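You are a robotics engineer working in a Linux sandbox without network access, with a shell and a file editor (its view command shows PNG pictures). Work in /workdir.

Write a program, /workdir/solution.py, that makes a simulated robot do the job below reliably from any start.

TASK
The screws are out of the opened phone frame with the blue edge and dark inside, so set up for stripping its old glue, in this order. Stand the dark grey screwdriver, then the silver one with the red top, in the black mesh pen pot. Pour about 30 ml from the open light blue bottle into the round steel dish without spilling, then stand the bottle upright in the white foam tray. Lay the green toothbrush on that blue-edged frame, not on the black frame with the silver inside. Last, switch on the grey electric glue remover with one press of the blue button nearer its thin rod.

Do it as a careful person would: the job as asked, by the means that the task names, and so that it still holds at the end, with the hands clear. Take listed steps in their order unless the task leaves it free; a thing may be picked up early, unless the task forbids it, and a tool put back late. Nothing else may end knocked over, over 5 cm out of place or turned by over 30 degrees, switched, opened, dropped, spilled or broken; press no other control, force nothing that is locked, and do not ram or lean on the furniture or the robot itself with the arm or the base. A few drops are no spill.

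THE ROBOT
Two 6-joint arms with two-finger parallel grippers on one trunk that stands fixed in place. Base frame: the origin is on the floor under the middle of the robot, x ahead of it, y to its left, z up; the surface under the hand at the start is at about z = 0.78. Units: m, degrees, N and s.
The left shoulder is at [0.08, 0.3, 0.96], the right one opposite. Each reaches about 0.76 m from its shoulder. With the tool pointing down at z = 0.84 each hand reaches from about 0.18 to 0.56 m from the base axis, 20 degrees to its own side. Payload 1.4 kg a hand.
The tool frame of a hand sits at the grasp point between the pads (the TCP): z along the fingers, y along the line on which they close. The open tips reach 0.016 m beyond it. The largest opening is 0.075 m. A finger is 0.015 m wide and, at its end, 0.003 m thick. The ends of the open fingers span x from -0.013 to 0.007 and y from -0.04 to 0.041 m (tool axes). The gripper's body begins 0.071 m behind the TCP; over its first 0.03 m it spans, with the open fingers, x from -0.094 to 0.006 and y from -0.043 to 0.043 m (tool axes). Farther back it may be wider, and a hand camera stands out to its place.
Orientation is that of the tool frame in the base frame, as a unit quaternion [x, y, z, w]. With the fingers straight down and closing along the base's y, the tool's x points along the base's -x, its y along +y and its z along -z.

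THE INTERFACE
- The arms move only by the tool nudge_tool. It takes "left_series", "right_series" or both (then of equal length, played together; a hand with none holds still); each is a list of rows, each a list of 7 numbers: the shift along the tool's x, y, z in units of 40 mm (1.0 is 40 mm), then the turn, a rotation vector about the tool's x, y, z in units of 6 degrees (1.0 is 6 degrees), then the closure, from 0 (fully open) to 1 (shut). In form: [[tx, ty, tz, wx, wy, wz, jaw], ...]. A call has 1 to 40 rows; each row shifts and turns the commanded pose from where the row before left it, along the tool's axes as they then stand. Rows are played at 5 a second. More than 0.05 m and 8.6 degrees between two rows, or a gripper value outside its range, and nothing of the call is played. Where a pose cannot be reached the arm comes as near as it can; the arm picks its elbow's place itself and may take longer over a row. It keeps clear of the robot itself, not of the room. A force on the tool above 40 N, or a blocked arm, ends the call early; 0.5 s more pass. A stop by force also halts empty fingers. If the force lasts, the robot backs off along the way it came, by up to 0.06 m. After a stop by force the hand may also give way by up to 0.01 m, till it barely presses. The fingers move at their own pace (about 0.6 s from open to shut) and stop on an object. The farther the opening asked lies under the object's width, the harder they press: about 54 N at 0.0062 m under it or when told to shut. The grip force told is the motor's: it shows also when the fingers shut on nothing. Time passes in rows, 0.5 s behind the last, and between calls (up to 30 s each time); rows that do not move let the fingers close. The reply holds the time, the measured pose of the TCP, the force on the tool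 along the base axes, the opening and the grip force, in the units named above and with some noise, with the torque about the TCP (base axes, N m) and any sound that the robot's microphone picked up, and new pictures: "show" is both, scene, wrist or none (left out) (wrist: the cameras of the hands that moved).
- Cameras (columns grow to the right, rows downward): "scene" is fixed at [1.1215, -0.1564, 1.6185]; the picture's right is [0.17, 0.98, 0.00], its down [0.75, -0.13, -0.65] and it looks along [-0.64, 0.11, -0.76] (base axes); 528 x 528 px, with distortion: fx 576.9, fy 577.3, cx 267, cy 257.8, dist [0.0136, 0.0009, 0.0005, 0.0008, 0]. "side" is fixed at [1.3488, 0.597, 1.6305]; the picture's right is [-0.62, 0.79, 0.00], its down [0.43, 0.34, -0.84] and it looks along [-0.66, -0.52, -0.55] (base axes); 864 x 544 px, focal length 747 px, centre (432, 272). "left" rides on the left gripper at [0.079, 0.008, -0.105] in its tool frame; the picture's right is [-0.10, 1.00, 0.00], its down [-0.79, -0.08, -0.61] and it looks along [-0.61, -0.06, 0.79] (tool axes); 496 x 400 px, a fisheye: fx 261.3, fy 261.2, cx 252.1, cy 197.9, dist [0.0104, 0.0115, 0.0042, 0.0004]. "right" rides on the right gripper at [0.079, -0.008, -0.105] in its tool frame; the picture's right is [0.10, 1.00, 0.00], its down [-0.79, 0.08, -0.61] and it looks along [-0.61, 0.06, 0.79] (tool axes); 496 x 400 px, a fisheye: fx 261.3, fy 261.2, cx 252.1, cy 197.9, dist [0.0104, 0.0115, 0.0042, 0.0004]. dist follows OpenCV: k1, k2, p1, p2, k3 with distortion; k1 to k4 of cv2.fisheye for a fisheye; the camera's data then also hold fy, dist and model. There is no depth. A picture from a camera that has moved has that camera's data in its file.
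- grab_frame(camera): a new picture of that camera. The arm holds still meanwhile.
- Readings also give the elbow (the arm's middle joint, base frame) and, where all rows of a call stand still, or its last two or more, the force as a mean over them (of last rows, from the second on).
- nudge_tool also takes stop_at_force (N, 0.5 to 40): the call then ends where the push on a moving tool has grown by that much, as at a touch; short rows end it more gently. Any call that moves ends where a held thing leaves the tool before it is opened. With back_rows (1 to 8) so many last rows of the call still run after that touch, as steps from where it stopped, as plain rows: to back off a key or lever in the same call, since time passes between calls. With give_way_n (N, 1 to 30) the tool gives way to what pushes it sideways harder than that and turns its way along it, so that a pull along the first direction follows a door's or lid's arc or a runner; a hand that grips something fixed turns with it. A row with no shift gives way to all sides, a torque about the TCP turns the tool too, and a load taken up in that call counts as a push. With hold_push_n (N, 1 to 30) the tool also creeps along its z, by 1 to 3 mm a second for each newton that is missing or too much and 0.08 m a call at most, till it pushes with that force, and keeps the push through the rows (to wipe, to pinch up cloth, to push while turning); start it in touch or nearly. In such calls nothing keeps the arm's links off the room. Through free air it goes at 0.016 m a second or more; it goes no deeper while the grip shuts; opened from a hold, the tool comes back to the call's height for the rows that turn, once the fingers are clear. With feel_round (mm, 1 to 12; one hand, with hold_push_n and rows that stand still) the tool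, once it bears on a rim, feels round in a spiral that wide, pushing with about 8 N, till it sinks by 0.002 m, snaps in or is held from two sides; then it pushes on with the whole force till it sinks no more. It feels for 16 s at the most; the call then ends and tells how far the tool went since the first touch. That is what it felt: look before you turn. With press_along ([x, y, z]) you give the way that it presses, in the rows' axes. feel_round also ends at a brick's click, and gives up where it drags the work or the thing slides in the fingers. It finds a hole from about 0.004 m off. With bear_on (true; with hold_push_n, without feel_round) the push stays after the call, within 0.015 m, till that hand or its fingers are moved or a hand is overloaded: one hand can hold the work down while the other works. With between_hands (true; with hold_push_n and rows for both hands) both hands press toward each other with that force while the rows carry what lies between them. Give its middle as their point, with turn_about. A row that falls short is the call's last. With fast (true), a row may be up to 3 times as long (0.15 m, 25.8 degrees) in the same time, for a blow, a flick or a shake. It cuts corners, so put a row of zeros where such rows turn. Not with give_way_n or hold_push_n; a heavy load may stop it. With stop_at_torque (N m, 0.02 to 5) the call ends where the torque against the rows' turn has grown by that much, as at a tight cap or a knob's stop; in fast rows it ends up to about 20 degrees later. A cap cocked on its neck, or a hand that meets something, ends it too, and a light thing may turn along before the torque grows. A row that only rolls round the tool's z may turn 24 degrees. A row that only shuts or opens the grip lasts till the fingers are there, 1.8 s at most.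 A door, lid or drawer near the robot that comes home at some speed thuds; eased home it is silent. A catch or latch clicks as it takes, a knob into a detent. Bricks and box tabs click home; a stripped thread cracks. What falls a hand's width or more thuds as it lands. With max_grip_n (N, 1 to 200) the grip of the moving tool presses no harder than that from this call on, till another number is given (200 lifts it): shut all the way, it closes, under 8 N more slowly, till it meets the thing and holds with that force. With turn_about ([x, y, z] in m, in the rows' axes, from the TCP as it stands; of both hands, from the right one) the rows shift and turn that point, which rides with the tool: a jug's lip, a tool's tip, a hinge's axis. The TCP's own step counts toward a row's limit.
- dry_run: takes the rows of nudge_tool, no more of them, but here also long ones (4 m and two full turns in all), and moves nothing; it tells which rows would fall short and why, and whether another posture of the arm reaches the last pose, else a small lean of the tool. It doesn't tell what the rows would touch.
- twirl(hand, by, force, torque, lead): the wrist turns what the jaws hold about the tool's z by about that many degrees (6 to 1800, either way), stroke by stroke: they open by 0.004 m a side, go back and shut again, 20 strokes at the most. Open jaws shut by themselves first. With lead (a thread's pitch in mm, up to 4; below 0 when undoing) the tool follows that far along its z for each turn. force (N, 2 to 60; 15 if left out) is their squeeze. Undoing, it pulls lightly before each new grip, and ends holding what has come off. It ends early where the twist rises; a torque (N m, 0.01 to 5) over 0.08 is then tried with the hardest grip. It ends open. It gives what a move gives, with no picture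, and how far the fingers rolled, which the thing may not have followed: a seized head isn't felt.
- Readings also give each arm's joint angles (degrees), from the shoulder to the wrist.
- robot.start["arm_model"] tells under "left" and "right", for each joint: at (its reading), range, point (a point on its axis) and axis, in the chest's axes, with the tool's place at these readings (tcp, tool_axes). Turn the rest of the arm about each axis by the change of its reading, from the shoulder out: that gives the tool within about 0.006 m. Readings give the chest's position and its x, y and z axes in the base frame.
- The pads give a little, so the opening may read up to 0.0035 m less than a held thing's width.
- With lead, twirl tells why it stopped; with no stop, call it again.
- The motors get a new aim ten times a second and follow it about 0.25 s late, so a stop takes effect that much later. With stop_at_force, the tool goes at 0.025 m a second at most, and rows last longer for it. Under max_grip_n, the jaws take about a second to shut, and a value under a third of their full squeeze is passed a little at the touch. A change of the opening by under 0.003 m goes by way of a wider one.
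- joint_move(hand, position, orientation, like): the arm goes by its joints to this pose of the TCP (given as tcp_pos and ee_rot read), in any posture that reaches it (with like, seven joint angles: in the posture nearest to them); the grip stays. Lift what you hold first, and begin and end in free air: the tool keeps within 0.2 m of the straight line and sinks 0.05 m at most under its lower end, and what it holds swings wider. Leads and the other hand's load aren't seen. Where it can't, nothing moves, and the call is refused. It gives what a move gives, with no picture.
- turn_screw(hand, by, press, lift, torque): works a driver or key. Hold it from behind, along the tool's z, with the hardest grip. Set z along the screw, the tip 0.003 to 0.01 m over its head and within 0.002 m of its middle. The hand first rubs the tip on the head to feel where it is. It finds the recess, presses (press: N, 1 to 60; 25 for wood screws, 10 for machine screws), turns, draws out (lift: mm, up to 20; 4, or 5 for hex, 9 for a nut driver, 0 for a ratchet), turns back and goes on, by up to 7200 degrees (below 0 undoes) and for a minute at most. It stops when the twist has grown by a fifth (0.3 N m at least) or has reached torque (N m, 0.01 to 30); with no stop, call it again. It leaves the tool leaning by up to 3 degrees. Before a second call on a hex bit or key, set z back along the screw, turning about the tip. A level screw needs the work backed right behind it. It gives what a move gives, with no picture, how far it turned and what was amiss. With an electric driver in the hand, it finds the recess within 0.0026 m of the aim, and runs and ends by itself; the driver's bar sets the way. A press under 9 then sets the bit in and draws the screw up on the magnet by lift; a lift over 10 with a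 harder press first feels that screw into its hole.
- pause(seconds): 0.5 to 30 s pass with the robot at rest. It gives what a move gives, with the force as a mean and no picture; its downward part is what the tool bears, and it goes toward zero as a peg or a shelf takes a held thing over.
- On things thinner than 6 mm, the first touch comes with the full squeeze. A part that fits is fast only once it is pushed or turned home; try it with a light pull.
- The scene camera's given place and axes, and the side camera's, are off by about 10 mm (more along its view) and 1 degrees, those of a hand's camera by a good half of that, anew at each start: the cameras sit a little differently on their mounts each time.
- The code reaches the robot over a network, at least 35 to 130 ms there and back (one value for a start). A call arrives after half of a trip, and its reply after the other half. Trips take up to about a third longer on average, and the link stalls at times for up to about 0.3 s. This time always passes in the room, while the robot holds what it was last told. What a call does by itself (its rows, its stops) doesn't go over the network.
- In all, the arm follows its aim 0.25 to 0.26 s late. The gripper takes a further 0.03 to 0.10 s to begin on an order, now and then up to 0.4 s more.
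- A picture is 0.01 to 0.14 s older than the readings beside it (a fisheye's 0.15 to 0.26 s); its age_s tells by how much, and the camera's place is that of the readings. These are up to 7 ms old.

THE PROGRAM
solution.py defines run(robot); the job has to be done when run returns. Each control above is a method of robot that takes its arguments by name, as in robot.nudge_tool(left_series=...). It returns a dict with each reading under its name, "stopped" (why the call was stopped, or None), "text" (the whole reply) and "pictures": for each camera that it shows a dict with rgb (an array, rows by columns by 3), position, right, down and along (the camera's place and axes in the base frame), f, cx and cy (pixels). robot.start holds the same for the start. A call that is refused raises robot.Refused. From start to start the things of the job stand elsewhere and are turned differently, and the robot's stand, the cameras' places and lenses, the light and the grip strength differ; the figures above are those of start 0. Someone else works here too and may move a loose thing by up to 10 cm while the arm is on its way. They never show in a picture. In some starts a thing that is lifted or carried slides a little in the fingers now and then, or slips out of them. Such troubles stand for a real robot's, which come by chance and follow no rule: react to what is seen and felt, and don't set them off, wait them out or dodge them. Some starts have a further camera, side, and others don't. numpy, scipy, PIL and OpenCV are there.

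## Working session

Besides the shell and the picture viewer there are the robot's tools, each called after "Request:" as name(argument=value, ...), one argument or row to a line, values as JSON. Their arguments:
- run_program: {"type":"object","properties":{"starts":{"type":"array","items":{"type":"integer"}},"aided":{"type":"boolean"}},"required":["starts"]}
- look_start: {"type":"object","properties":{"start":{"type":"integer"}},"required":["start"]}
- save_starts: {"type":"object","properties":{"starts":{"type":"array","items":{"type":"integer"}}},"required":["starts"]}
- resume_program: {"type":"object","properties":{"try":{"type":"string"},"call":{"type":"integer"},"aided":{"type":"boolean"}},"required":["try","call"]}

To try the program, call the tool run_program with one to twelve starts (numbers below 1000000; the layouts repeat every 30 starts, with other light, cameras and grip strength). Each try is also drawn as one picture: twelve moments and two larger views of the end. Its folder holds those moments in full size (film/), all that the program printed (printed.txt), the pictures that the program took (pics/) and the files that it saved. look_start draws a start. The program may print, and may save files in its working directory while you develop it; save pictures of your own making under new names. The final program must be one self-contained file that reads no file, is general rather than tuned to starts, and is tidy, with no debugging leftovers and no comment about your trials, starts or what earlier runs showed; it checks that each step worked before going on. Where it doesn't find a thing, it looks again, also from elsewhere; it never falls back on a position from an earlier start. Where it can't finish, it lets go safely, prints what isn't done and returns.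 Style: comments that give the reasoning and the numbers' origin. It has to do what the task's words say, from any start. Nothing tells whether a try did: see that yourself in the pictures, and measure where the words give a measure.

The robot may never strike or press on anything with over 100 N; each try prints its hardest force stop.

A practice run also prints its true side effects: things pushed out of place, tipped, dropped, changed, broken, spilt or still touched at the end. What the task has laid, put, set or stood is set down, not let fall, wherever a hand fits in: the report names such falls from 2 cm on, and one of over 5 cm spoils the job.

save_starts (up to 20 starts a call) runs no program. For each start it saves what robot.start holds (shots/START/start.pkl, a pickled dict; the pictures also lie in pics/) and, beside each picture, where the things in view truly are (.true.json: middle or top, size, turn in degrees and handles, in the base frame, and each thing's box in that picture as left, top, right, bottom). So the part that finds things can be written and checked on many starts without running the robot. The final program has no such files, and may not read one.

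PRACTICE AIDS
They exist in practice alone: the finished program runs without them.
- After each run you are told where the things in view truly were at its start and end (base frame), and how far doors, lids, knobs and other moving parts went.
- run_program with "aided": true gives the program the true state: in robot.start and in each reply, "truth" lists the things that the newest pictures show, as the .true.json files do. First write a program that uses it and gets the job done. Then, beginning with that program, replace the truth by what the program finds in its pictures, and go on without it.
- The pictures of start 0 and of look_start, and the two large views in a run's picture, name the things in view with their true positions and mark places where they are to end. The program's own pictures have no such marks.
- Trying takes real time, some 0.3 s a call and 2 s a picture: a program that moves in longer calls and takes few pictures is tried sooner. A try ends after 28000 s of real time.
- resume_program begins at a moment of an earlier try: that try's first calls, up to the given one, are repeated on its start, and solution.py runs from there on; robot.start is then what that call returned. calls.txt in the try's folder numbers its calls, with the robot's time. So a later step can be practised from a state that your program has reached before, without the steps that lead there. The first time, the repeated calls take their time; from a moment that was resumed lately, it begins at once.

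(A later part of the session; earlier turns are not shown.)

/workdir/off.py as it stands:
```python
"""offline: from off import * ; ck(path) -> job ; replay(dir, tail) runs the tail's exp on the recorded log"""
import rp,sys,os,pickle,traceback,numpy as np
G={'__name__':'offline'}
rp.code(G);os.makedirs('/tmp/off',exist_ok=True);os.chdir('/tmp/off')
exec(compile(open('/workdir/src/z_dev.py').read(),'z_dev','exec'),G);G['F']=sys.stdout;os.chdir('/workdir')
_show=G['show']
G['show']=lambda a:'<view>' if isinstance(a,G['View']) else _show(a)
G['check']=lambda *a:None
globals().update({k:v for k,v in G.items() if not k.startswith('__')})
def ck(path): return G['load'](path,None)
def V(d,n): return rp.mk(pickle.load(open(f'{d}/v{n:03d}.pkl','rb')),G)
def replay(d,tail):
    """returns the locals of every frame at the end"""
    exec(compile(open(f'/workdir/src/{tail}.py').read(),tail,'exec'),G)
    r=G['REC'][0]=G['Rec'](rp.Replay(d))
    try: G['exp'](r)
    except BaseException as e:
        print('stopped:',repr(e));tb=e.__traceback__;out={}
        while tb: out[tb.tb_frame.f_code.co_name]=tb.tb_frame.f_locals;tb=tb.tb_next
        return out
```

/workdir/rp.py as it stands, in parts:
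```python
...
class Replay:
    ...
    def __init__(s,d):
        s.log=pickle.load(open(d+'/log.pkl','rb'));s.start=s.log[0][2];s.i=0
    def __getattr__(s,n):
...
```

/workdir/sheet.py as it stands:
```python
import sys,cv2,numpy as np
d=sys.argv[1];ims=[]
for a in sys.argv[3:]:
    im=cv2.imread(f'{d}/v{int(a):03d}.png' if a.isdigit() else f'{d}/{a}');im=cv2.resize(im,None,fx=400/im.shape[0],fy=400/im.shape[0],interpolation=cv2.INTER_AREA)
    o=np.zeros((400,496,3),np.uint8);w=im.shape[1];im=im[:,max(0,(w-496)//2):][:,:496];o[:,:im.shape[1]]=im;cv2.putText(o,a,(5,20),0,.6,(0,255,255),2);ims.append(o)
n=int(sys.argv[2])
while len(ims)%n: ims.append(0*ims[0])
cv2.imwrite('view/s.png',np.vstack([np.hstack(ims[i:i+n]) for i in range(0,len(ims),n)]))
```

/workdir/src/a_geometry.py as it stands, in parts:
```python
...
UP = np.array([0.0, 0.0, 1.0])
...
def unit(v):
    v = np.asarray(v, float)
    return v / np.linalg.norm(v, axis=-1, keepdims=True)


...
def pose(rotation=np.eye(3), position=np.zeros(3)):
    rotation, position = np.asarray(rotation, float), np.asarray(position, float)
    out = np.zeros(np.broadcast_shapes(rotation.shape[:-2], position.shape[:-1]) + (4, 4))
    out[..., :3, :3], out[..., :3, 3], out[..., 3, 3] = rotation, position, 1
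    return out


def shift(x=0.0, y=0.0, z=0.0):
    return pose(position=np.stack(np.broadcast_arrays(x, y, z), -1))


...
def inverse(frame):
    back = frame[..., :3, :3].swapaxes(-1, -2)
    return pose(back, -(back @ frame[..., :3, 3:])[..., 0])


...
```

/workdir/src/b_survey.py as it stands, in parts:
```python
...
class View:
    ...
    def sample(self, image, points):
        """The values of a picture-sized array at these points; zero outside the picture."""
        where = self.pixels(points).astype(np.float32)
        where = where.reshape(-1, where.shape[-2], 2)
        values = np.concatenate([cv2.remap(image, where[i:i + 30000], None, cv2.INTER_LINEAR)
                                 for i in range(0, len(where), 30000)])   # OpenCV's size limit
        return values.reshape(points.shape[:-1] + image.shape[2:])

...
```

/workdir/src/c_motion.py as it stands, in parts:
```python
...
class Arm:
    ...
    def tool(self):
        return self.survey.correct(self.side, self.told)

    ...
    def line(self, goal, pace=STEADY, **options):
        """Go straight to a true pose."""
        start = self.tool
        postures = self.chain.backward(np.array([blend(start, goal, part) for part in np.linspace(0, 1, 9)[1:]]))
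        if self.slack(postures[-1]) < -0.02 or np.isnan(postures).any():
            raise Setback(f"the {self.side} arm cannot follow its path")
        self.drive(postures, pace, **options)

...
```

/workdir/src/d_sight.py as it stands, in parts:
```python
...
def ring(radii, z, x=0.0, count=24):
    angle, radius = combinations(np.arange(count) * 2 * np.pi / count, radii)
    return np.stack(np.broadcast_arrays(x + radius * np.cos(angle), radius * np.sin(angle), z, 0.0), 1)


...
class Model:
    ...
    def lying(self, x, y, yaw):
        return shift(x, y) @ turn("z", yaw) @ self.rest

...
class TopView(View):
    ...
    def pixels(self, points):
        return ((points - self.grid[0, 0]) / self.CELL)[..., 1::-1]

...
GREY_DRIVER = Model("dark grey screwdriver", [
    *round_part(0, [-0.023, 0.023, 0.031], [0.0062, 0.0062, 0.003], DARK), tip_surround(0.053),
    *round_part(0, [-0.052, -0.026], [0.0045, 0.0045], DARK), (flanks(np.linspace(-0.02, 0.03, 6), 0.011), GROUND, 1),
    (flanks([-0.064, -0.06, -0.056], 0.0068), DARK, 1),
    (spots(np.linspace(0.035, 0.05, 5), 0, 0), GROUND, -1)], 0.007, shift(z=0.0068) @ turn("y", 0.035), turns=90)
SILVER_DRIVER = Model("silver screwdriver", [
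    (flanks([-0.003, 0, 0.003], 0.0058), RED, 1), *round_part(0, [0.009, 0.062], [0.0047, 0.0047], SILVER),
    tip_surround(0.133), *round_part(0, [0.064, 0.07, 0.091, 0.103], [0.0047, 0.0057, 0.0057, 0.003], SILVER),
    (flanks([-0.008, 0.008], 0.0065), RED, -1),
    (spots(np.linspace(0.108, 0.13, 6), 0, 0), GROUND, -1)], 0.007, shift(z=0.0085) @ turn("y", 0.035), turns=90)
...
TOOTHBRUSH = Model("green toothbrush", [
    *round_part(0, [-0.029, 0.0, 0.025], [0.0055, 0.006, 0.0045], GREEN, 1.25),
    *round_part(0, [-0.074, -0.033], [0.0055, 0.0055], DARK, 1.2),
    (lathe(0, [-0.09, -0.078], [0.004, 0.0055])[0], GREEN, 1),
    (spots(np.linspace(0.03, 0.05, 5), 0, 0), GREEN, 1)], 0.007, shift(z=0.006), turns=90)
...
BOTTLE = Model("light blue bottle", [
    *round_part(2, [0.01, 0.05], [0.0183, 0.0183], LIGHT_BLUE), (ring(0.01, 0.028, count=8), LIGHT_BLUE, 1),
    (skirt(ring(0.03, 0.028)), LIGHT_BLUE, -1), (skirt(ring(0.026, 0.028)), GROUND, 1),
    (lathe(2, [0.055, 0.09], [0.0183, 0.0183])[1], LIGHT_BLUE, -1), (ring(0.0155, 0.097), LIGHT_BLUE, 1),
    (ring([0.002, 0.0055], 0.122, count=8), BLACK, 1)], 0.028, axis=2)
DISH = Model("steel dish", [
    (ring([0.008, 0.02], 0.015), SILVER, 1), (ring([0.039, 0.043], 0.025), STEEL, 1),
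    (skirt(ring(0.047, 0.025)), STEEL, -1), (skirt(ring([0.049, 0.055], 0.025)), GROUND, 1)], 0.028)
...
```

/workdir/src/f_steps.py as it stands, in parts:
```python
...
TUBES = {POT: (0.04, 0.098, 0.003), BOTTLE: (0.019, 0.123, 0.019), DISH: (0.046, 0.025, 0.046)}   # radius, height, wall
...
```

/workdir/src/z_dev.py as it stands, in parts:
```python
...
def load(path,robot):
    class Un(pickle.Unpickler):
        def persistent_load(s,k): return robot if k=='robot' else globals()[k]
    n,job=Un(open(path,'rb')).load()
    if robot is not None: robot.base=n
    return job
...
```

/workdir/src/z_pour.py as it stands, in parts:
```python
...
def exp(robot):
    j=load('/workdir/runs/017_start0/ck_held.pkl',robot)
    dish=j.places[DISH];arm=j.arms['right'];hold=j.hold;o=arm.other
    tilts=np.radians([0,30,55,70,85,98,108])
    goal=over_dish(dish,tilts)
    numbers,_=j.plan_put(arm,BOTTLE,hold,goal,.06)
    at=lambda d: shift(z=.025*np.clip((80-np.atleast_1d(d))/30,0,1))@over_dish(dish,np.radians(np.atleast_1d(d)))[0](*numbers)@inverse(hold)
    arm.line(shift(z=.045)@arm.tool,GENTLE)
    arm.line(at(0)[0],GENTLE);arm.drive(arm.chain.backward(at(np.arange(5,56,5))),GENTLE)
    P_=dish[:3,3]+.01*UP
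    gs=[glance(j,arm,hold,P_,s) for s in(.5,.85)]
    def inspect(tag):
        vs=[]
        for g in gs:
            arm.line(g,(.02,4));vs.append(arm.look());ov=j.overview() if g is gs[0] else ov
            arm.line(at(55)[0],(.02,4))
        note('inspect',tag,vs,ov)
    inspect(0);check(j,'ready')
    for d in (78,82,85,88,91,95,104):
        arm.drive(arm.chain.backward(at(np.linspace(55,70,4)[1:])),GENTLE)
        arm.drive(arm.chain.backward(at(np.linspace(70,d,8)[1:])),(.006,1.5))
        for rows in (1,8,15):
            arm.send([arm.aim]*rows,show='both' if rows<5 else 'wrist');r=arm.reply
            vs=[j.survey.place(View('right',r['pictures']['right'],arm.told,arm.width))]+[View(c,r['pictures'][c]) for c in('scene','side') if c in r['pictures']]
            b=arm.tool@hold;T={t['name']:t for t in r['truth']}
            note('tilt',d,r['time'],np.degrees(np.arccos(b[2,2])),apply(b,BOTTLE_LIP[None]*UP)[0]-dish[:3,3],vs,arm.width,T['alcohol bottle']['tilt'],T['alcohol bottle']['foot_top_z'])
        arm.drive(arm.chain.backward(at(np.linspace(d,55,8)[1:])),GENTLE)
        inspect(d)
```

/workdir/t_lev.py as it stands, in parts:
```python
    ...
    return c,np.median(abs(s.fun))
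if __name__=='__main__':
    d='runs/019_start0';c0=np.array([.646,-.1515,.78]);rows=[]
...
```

```bash
cd /workdir && grep -v "truth" runs/013_start0/out.txt | cut -c1-170 | head -70
```

```text
  36   45 dark grey screwdriver (391.7 173.1 786.8 |126)
  36   45 silver screwdriver (536.6 310.9 788.5 |-147)
  36   45 green toothbrush (522.5 180.3 786.0 |-54)
  36   45 pen pot (470.5 37.9 780.0 |0)
  36   45 light blue bottle (629.6 -273.4 780.0 |0)
  36   45 steel dish (644.7 -152.1 780.0 |0)
  36   45 white foam tray (730.1 -299.4 780.0 |-89)
  36   45 blue-edged phone frame (453.2 -119.8 780.0 |-31)
  36   45 glue remover (462.2 -208.7 780.0 |5)
== checkpoint stand_grey_driver call 36
  40   46 locate pen pot 0.8257 (408.9 25.4 780.0 |0)
  44   46 locate pen pot 0.9146 (407.1 24.8 780.0 |0)
  48   46 locate dark grey screwdriver 0.8925 (391.2 172.9 786.8 |127)
  48   46 room 0.0355 0.0000
  49   47 plan dark grey screwdriver left 0.5403 [ 0.353  0.711 -1.391  0.391 -3.142  0.025  0.   ]
  49   47 plan dark grey screwdriver right -11.0000 [ 0.423  0.418  0.485  0.27  -0.854  0.011  0.   ]
  51   47 hover dark grey screwdriver 0.9477 (392.8 168.9 786.8 |126)
  58   47 down dark grey screwdriver 0.0030 (425.6 126.9 799.5 |127)
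  59   47 shut dark grey screwdriver 0.0171
  61   47 lifted dark grey screwdriver 0.0171 <v001 left>
  61   47 put dark grey screwdriver left 0.5876 [-1.471  0.397 -3.133  0.026  0.   ]
  66   48 above dark grey screwdriver 0.0171 <v002 left> <v003 scene> <v004 side>
  72   48 there dark grey screwdriver 0.0013 <v005 left> <v006 scene> <v007 side>
  77   48 after <v008 left>
== checkpoint stand_silver_driver call 77
  81   48 locate pen pot 0.9104 (408.4 19.8 780.0 |0)
  85   49 locate silver screwdriver 0.9405 (534.8 312.8 788.5 |-147)
  85   49 room 0.0214 0.0030
  86   50 plan silver screwdriver left 0.5240 [-0.05   0.776 -1.677  0.205 -1.951  0.019  0.019]
  86   50 plan silver screwdriver right -11.0000 [-0.066  0.551  0.168  0.246  2.672  0.016 -0.007]
  88   50 hover silver screwdriver 0.9751 (536.3 313.4 788.5 |-147)
  98   50 down silver screwdriver 0.0007 (513.5 295.3 797.0 |-147)
  99   50 shut silver screwdriver 0.0086
 101   50 lifted silver screwdriver 0.0086 <v009 left>
 101   51 put silver screwdriver left 0.5400 [-1.619  0.2   -1.974  0.018  0.019]
 106   51 above silver screwdriver 0.0086 <v010 left> <v011 scene> <v012 side>
 112   51 there silver screwdriver 0.0009 <v013 left> <v014 scene> <v015 side>
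 117   51 after <v016 left>
== checkpoint lay_toothbrush call 117
 122   52 locate blue-edged phone frame 0.9740 (453.1 -118.3 780.0 |-32)
 127   52 locate green toothbrush 0.9355 (523.2 181.2 786.0 |-54)
 127   52 room 0.0270 -0.0030
 128   52 plan green toothbrush left 1.0704 [0.506 0.19  0.474 0.2  ]
 128   53 plan green toothbrush right -11.0000 [-0.179  0.746  0.733 -0.186]
 130   53 hover green toothbrush 0.9324 (523.0 179.9 786.0 |-54)
 139   53 down green toothbrush 0.0022 (516.2 183.5 795.8 |126)
 140   53 shut green toothbrush 0.0125
 142   53 lifted green toothbrush 0.0125 <v017 left>
 142   53 put green toothbrush left 1.1335 [0.194 0.2  ]
 147   53 above green toothbrush 0.0125 <v018 left> <v019 scene> <v020 side>
 153   54 there green toothbrush 0.0015 <v021 left> <v022 scene> <v023 side>
 158   54 after <v024 left>
== checkpoint switch_on call 158
 163   54 locate glue remover 0.9517 (462.1 -209.2 780.0 |5)
 164   54 plan left -10.2592 [ 1.171  0.445 -0.3  ]
 164   54 plan right 1.1497 [-1.    -0.     0.001]
 166   55 hover glue remover 0.9833 (462.0 -207.2 780.0 |5)
 176   55 press 0.0020 [ 0.    -0.001  0.004]  [-0.3, -0.2, 1.3]
 177   55 press 0.0040 [ 0.    -0.     0.002]  [-0.8, -0.2, 2.0]
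 178   55 press 0.0060 [-0. -0. -0.]  [-1.6, -1.1, 2.7]
 179   55 press 0.0080 [ 0.001 -0.    -0.001]  [0.4, 0.4, 1.0]
 180   55 press 0.0100 [ 0.001  0.    -0.003]  [0.1, -0.2, 1.2]
   [call 181] None {'heard': 'click'}
 181   55 press 0.0120 [ 0.001  0.    -0.004]  [0.2, 0.0, 2.2]
 182   55 press 0.0140 [ 0.001 -0.    -0.004]  [-0.1, -0.8, 2.2]
 183   55 press 0.0160 [ 0.001 -0.    -0.004]  [0.3, -0.8, 4.2]
 184   55 press 0.0180 [ 0.001  0.    -0.004]  [0.1, -0.9, 3.8]
 187   55 after <v025 right>
== checkpoint end call 187
```

```bash
cd /workdir && python3 sheet.py runs/013_start0 4 1 2 3 5 9 10 11 13 17 18 19 21
```

```text
(no output)
```

View /workdir/view/s.png

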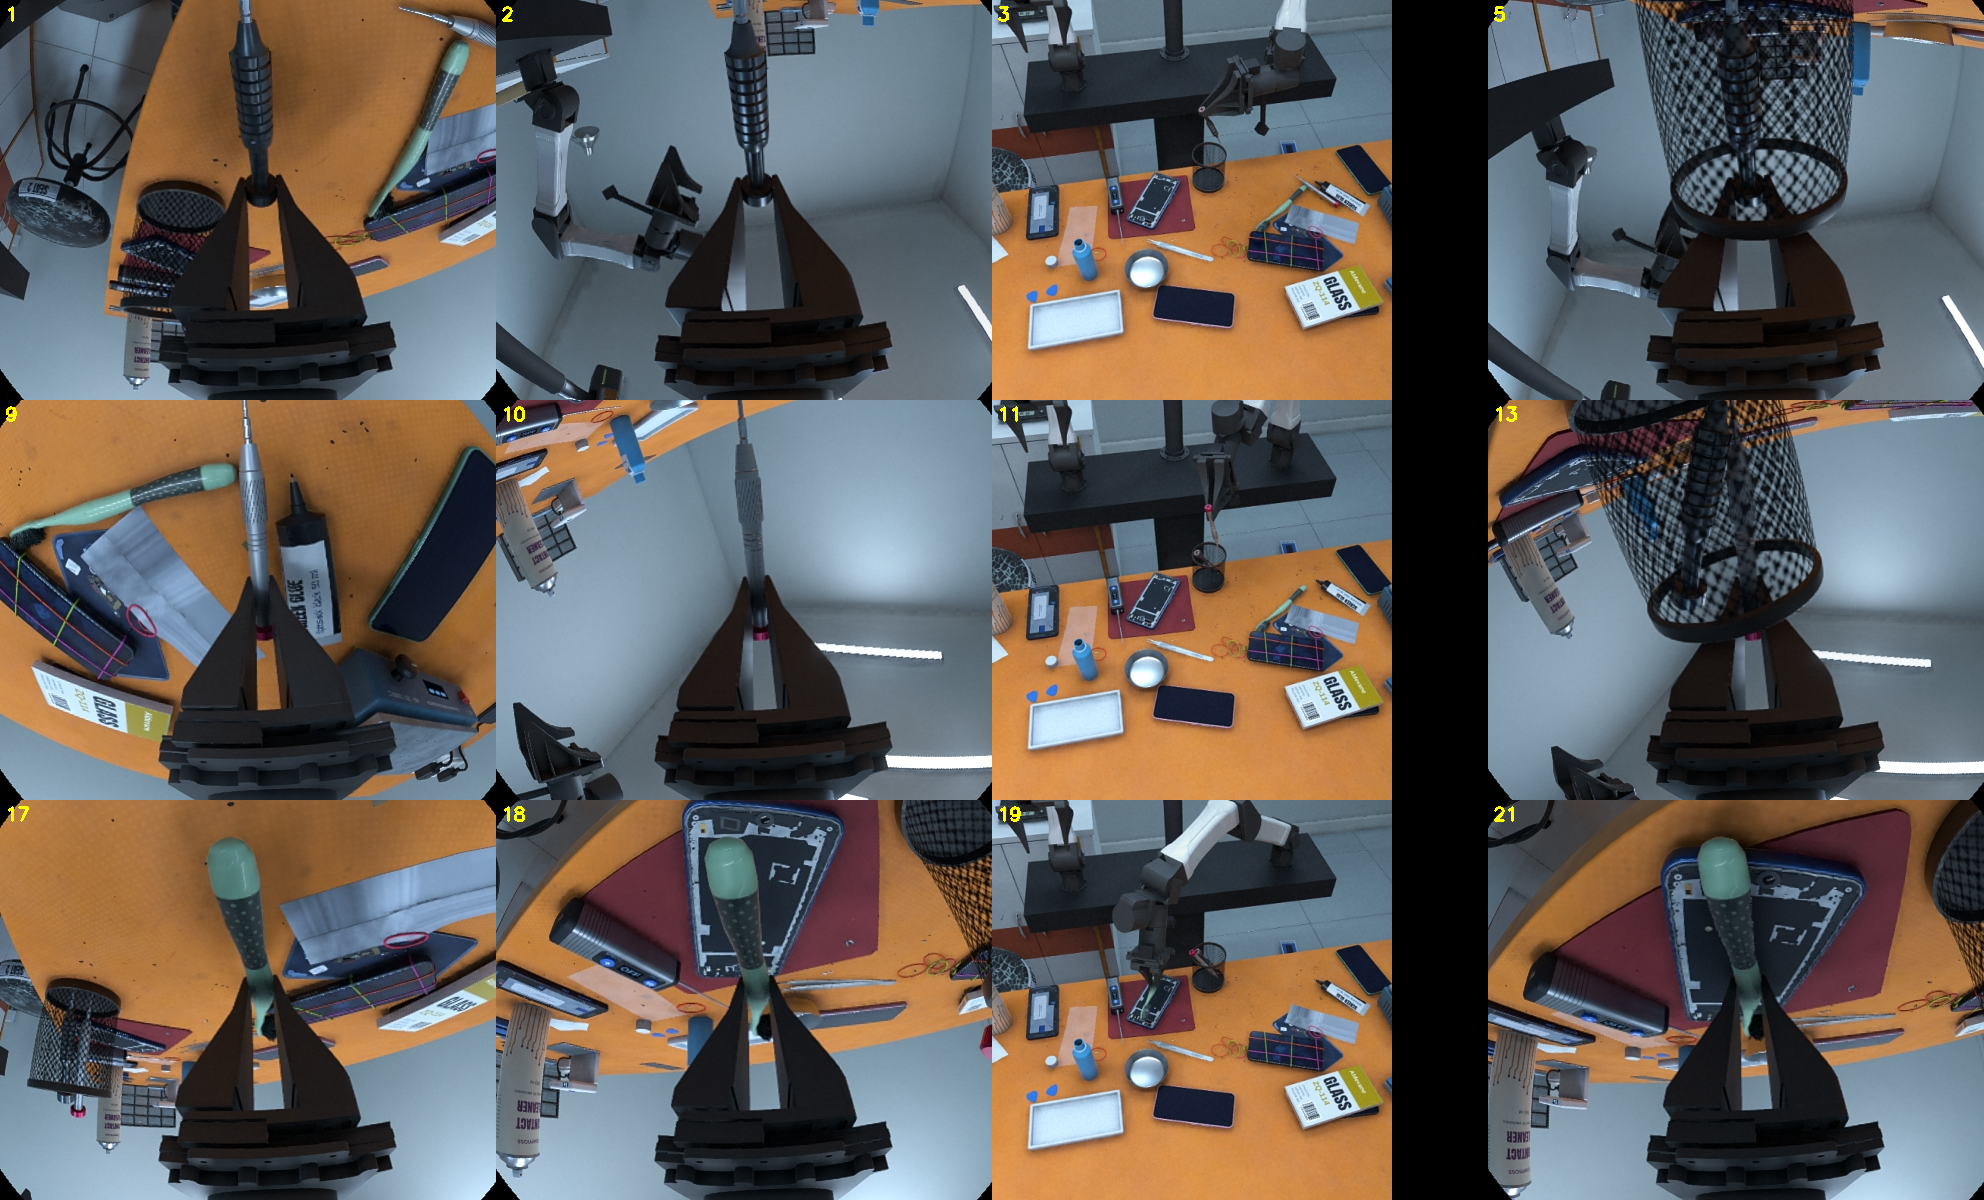

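```bash
cd /workdir && python3 - <<'E'
import cv2,numpy as np
from off import *
d='runs/013_start0';ims=[]
for n,c,h in ((8,(.408,.02,.85),.08),(16,(.408,.02,.85),.08),(11,(.408,.02,.85),.08),(19,(.408,.02,.85),.08),(20,(.408,.02,.85),.08),(24,(.453,-.118,.79),.11),(25,(.44,-.21,.805),.06),(18,(.44,-.21,.805),.06)):
    v=V(d,n);c=np.array(c);u=v.pixels(c[None])[0];r=int(np.linalg.norm(v.pixels((c+h*v.frame[:3,0])[None])[0]-u))
    im=cv2.getRectSubPix(np.ascontiguousarray(v.lens['rgb'][...,::-1]),(2*r,2*r),(float(u[0]),float(u[1])));im=cv2.resize(im,(450,450),interpolation=cv2.INTER_CUBIC);cv2.putText(im,str(n),(5,20),0,.6,(0,255,255),2);ims.append(im)
cv2.imwrite('view/s.png',np.vstack([np.hstack(ims[i:i+4]) for i in range(0,len(ims),4)]))
E
```

```text
(no output)
```

View /workdir/view/s.png

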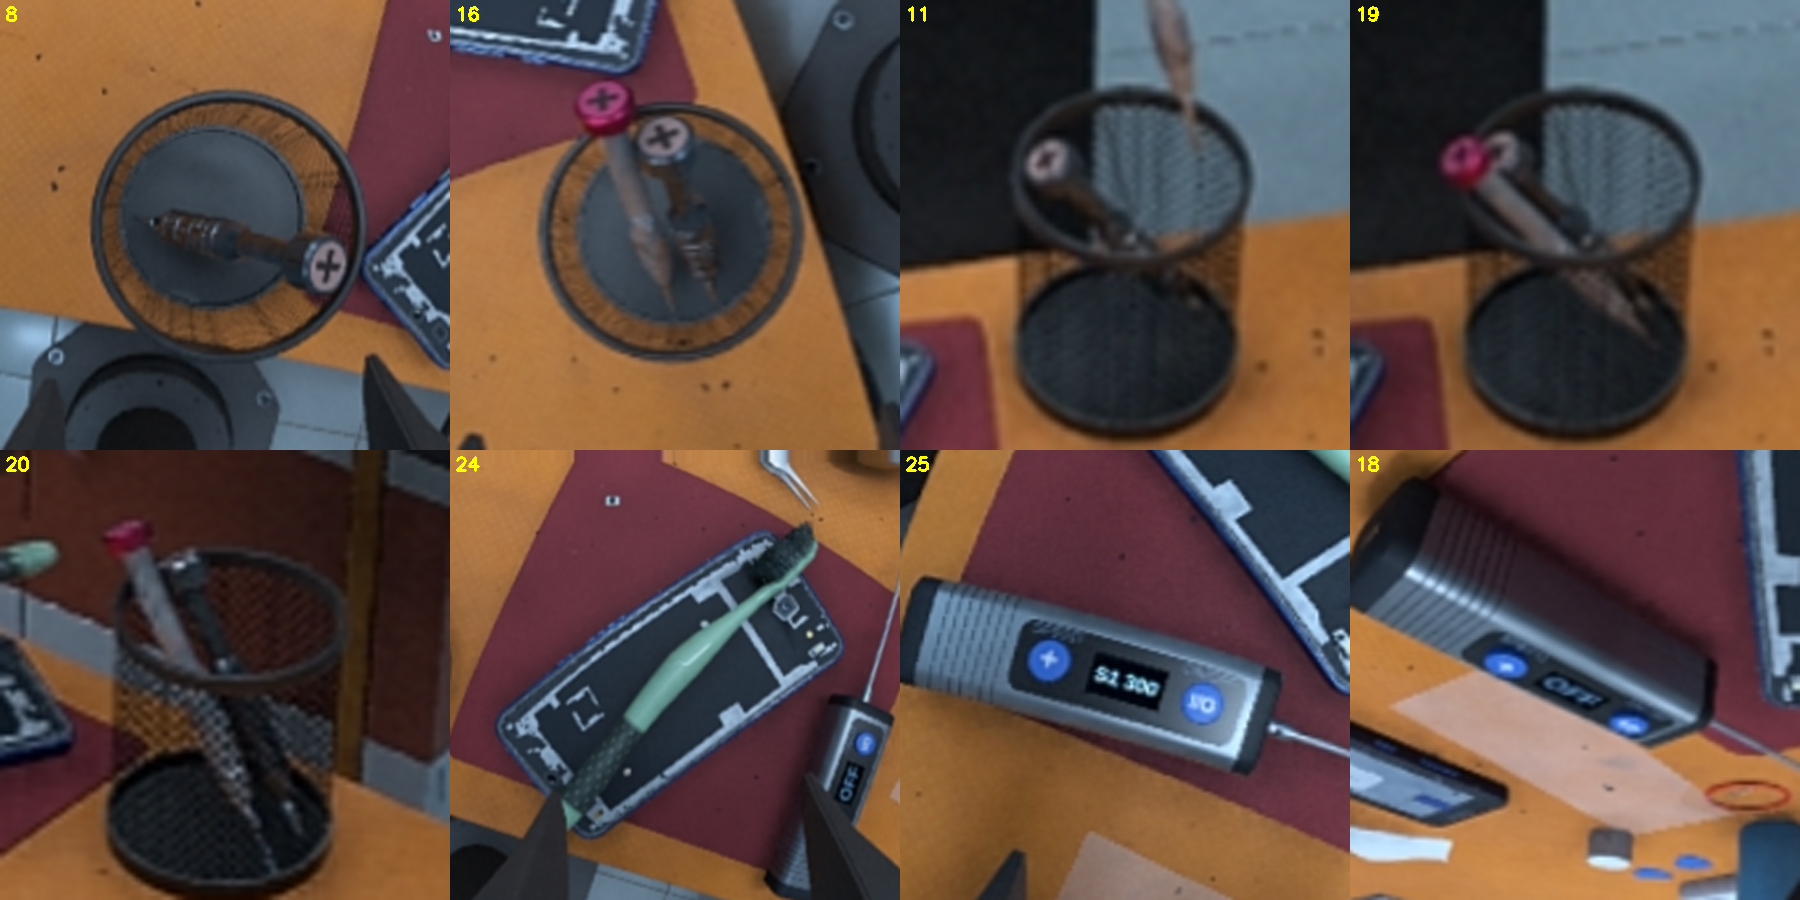

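```bash
cd /workdir && cat > src/d_trough.py <<'E'


class Gauge:
    """Measures the clear liquid in the dish by how far refraction lifts the shiny edge of its floor."""

    # The inside as radius and height over the floor, measured in close pictures:
    # a flat floor, a fillet, and a sloping wall up to the rim.
    INSIDE = np.array([[0.0, 0.0], [0.0328, 0.0], [0.0355, 0.0009], [0.0376, 0.0033], [0.0445, 0.0233]])
    RIM, INDEX = 0.045, 1.35   # the rim's outer radius; water bends light by 1.33 and alcohol by 1.37

    def __init__(self, view, dish):
        self.empty = self.edges(view, self.rim(view, dish), 0.0)

    def rim(self, view, dish):
        """The middle of the rim as this very picture shows it, to a fraction of a pixel."""
        centre, outward = dish[:3, 3] + TUBES[DISH][1] * UP, ring(1.0, 0.0, count=120)[:, :3]
        for reach in (0.008, 0.003, 0.002):
            steps = np.linspace(-reach, reach, 41)
            colours = view.sample(view.smooth, centre + outward[:, None] * (self.RIM + steps)[:, None])
            # Going outward, grey steel turns to orange: the bench, or its mirror image in the outer wall.
            rise = ndimage.gaussian_filter1d(colours[..., 0] - colours[..., 2], 0.008 / reach, order=1)
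            rays = centre + self.RIM * outward - view.eye
            slopes = outward - UP * ((outward * rays).sum(1) / rays[:, 2])[:, None]
            found, move = steps[rise.argmax(1)], np.zeros(3)
            for tolerance in (reach, 0.001, 0.0004, 0.0004):
                weight = rise.max(1).clip(0) / (1 + ((found - slopes @ move) / tolerance) ** 2)
                move = np.linalg.lstsq(slopes * weight[:, None], found * weight, rcond=None)[0]
            centre = centre + move
        return centre

    def edges(self, view, rim, depth):
        """How the brightness changes across the far fillet, looked up where this depth would show it."""
        radii = np.linspace(0.029, 0.0392, 52)
        heights = np.interp(radii, *self.INSIDE.T)
        angles = np.arctan2(*(rim - view.eye)[1::-1]) + np.linspace(-1.1, 1.1, 100)[:, None]
        points = rim + np.stack(np.broadcast_arrays(radii * np.cos(angles), radii * np.sin(angles),
                                                    heights - self.INSIDE[-1, 1]), -1)
        rays = unit(points - view.eye)
        bent = np.sqrt(self.INDEX ** 2 - 1 + rays[..., 2] ** 2)   # Snell's law
        lift = np.maximum(depth - heights, 0) * (1 / abs(rays[..., 2]) - 1 / bent)
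        shade = view.sample(view.tones, points + lift[..., None] * rays * [1, 1, 0])[..., 0]
        return unit(ndimage.gaussian_filter1d(shade.mean(0), 1.5, order=1))

    def read(self, view, dish):
        """The millilitres in the dish, and how well (0 to 1) its floor then matches the empty one."""
        rim, depths = self.rim(view, dish), np.linspace(0, 0.015, 151)
        matches = [self.edges(view, rim, depth) @ self.empty for depth in depths]
        volumes = np.cumsum(np.pi * np.interp(depths[1:], *self.INSIDE[1:, ::-1].T) ** 2 * depths[1])
        return 1e6 * np.r_[0, volumes][np.argmax(matches)], max(matches)
E
cat > t_gauge.py <<'E'
from off import *
d='runs/019_start0';dish=shift(.646,-.1515,.78)
for ids in ([2,10,18,26,34,42,50,58],[1,9,17,25,33,41,49,57]):
    for ref in ids[:3]+[3-ids[0]]:
        g=Gauge(V(d,ref),dish);print(ref,' '.join('%5.1f (%.2f)'%g.read(V(d,n),dish) for n in ids))
    print(1000*g.rim(V(d,ids[0]),dish),1000*g.rim(V(d,ids[0]),shift(.004,-.004)@dish))
E
python3 t_gauge.py
```

```text
2   0.0 (1.00)   0.0 (1.00)   0.0 (1.00)   0.0 (1.00)  10.4 (1.00)  22.9 (0.99)  40.1 (0.99)  53.7 (0.99)
10   0.3 (1.00)   0.0 (1.00)   0.0 (1.00)   0.0 (1.00)  10.4 (1.00)  23.4 (0.99)  40.1 (0.99)  53.7 (0.99)
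18   0.3 (1.00)   0.3 (1.00)   0.0 (1.00)   0.3 (1.00)   9.9 (1.00)  22.9 (0.99)  40.1 (0.99)  53.7 (0.99)
1  19.3 (0.97)  18.8 (0.97)  18.8 (0.97)  18.4 (0.97)  20.6 (0.96)  28.1 (0.91)  46.6 (0.94)  60.5 (0.93)
[ 646.065 -149.85   804.727] [ 646.046 -149.795  804.774]
1   0.0 (1.00)  13.0 (1.00)  14.8 (1.00)  13.9 (1.00)  10.4 (0.99)  22.5 (0.99)  39.1 (0.99)  49.6 (0.99)
9   0.0 (1.00)   0.0 (1.00)   0.0 (1.00)   2.9 (1.00)   8.7 (0.99)  21.1 (0.98)  37.7 (0.98)  48.6 (0.98)
17   0.0 (0.99)   0.7 (1.00)   0.0 (1.00)   1.8 (1.00)   8.2 (0.98)   8.7 (0.98)  36.7 (0.97)  46.6 (0.98)
2   0.0 (0.88)   0.7 (0.91)   0.3 (0.93)   0.7 (0.92)   1.1 (0.84)   0.0 (0.95)   5.7 (0.91)  36.7 (0.90)
[ 646.484 -152.772  805.784] [ 646.477 -152.749  805.816]
```

```bash
cd /workdir && cat > t_hand.py <<'E'
from off import *
d='runs/013_start0';L=pickle.load(open(d+'/log.pkl','rb'));j=ck(d+'/ck_end.pkl');H={}
for m,call,n,f in ((GREY_DRIVER,59,1,(.3912,.1729,126.7)),(SILVER_DRIVER,99,9,(.5348,.3128,-147)),(TOOTHBRUSH,140,17,(.5232,.1812,-54))):
    a=j.arms['left'];a.reply=L[call][2];fr=m.lying(f[0],f[1],np.radians(f[2]));h=inverse(a.tool)@fr
    x=h[:3,0]*[1,0,1];x=unit(x);z=h[:3,2]*[1,0,1];z=unit(z-x*(x@z));h=pose(np.c_[x,np.cross(z,x),z],h[:3,3]*[1,0,1]);H[m]=(h,V(d,n))
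H[BOTTLE]=(ck('runs/017_start0/ck_held.pkl').hold,V('runs/019_start0',2))
if __name__=='__main__':
  ims=[]
  for m,(h,v) in H.items():
    F=v.tool@h;ax=F[:3,m.axis];ac=unit(np.cross(ax,F[:3,3]-v.eye));s0={GREY_DRIVER:-.075,SILVER_DRIVER:-.015,TOOTHBRUSH:-.1,BOTTLE:-.01}[m]
    s=s0+np.arange(1500)*.0001;t=np.arange(-220,221)*.0001
    im=v.sample(v.lens['rgb'],F[:3,3]+s[None,:,None]*ax+t[:,None,None]*ac)[...,::-1].copy();im=(255*(im/255.)**.6).astype(np.uint8)
    for k in range(1500):
        if abs(s[k]*100-round(s[k]*100))<.003: cv2.line(im,(k,0),(k,440),(0,255,255),1);cv2.putText(im,'%d'%round(s[k]*1000),(k+2,15),0,.5,(0,255,255))
    for k in range(20,441,50): cv2.line(im,(0,k),(1500,k),(0,160,160),1)
    ims.append(im[70:370] if m is not BOTTLE else im);ims[-1][:20]=im[:20]
  cv2.imwrite('view/s.png',np.vstack(ims))
E
python3 t_hand.py
```

```text
(no output)
```

View /workdir/view/s.png

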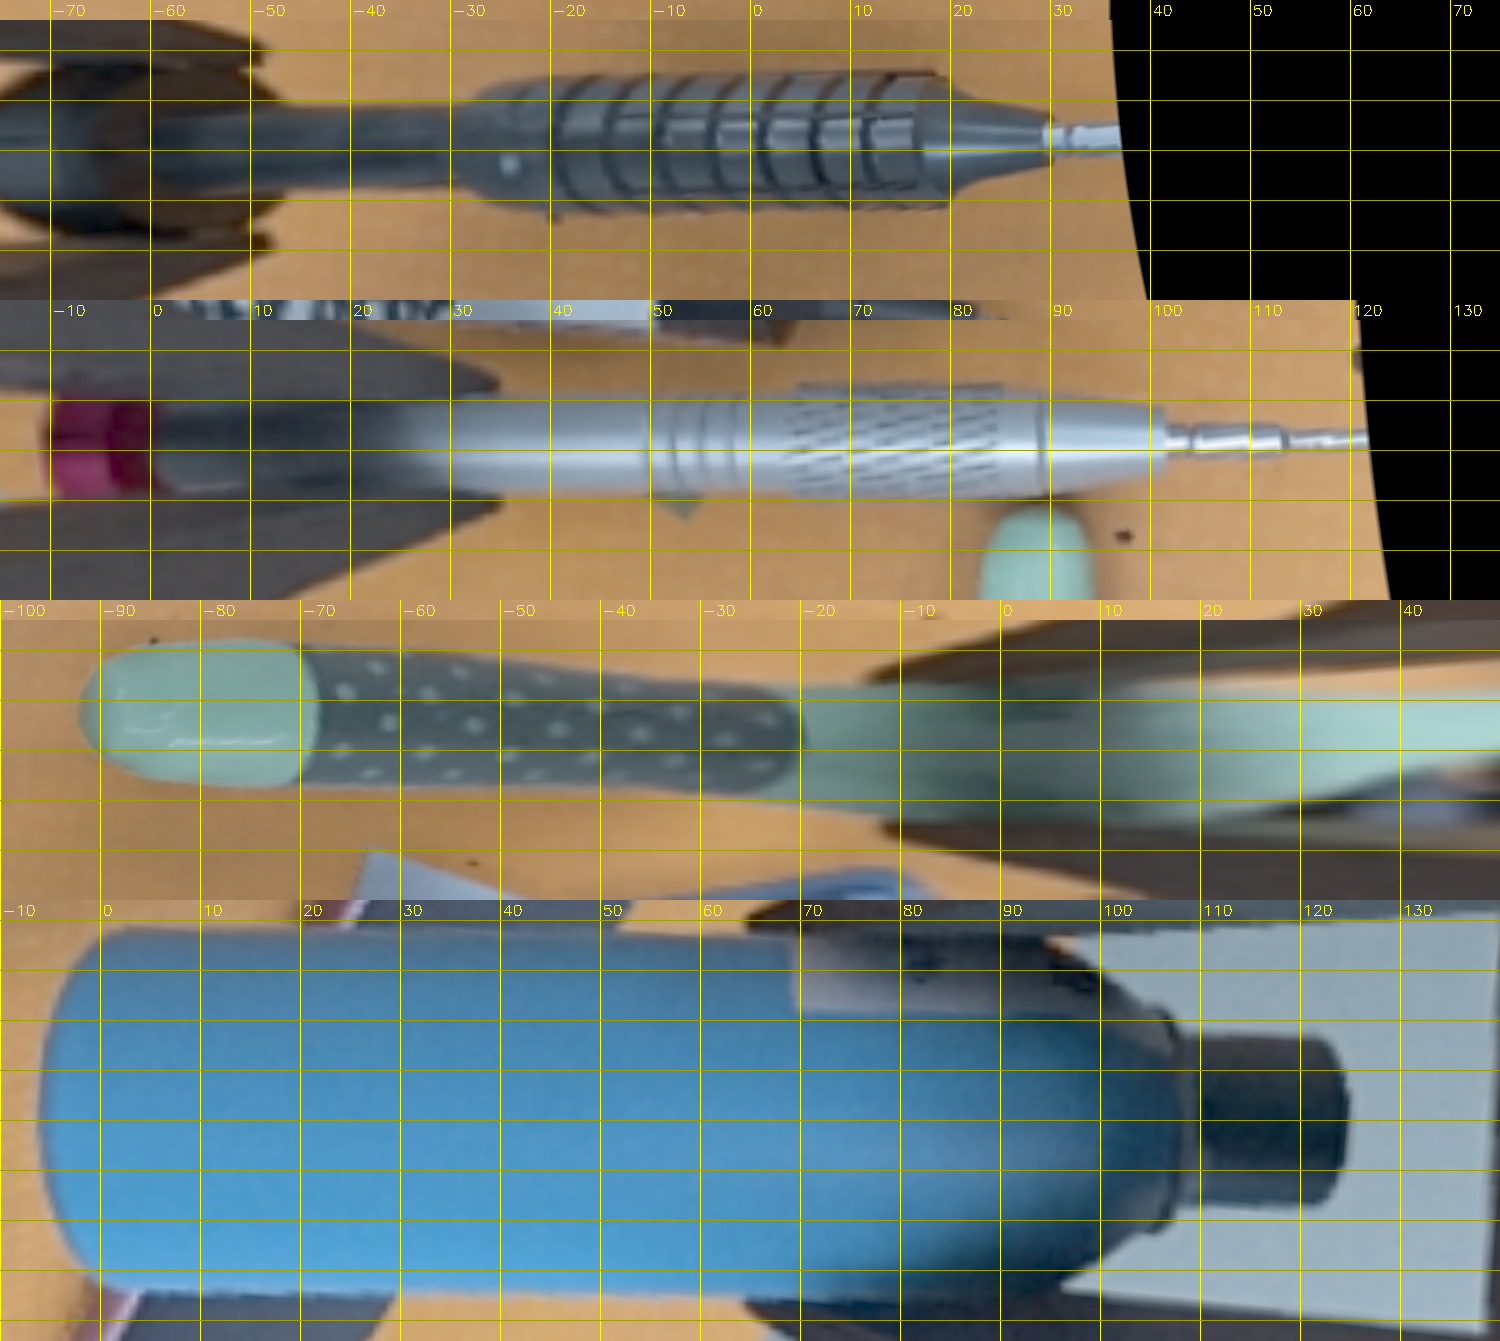

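```bash
cd /workdir && ls && wc -l src/*.py && cat build.sh
```

```text
__pycache__
ana.py
ana2.py
boxfit.py
build.sh
crop.py
dishcrop.py
geo.py
grip.py
gt.pkl
kin.py
mock.py
o0.txt
o1.txt
off.py
p.out
pics
probe.npz
rp.py
runs
sfm.py
sheet.py
shots
solution.py
src
start0
t_cal.py
t_close.py
t_col.py
t_dbg.py
t_det.py
t_gauge.py
t_gt.py
t_hand.py
t_kin.py
t_lev.py
t_lev2.py
t_lev3.py
t_ortho.py
t_ov.py
t_plan.py
t_probe.py
t_probe2.py
t_prof.py
t_rect.py
t_sum.py
t_sur.py
t_tip.py
t_tone.py
t_top.py
t_why.py
tab.py
tab2.py
view
  189 src/a_geometry.py
  328 src/b_survey.py
  318 src/c_motion.py
  210 src/d_sight.py
   49 src/d_trough.py
  115 src/e_job.py
  321 src/f_steps.py
   52 src/z_dev.py
    6 src/z_exp.py
   39 src/z_pour.py
   10 src/z_probe.py
 1637 total
#!/bin/bash
cd /workdir
if [ -n "$1" ]; then cat src/[a-y]_*.py src/z_dev.py src/$1.py > solution.py; else cat src/[a-y]_*.py > solution.py; fi
python3 -m py_compile solution.py
```

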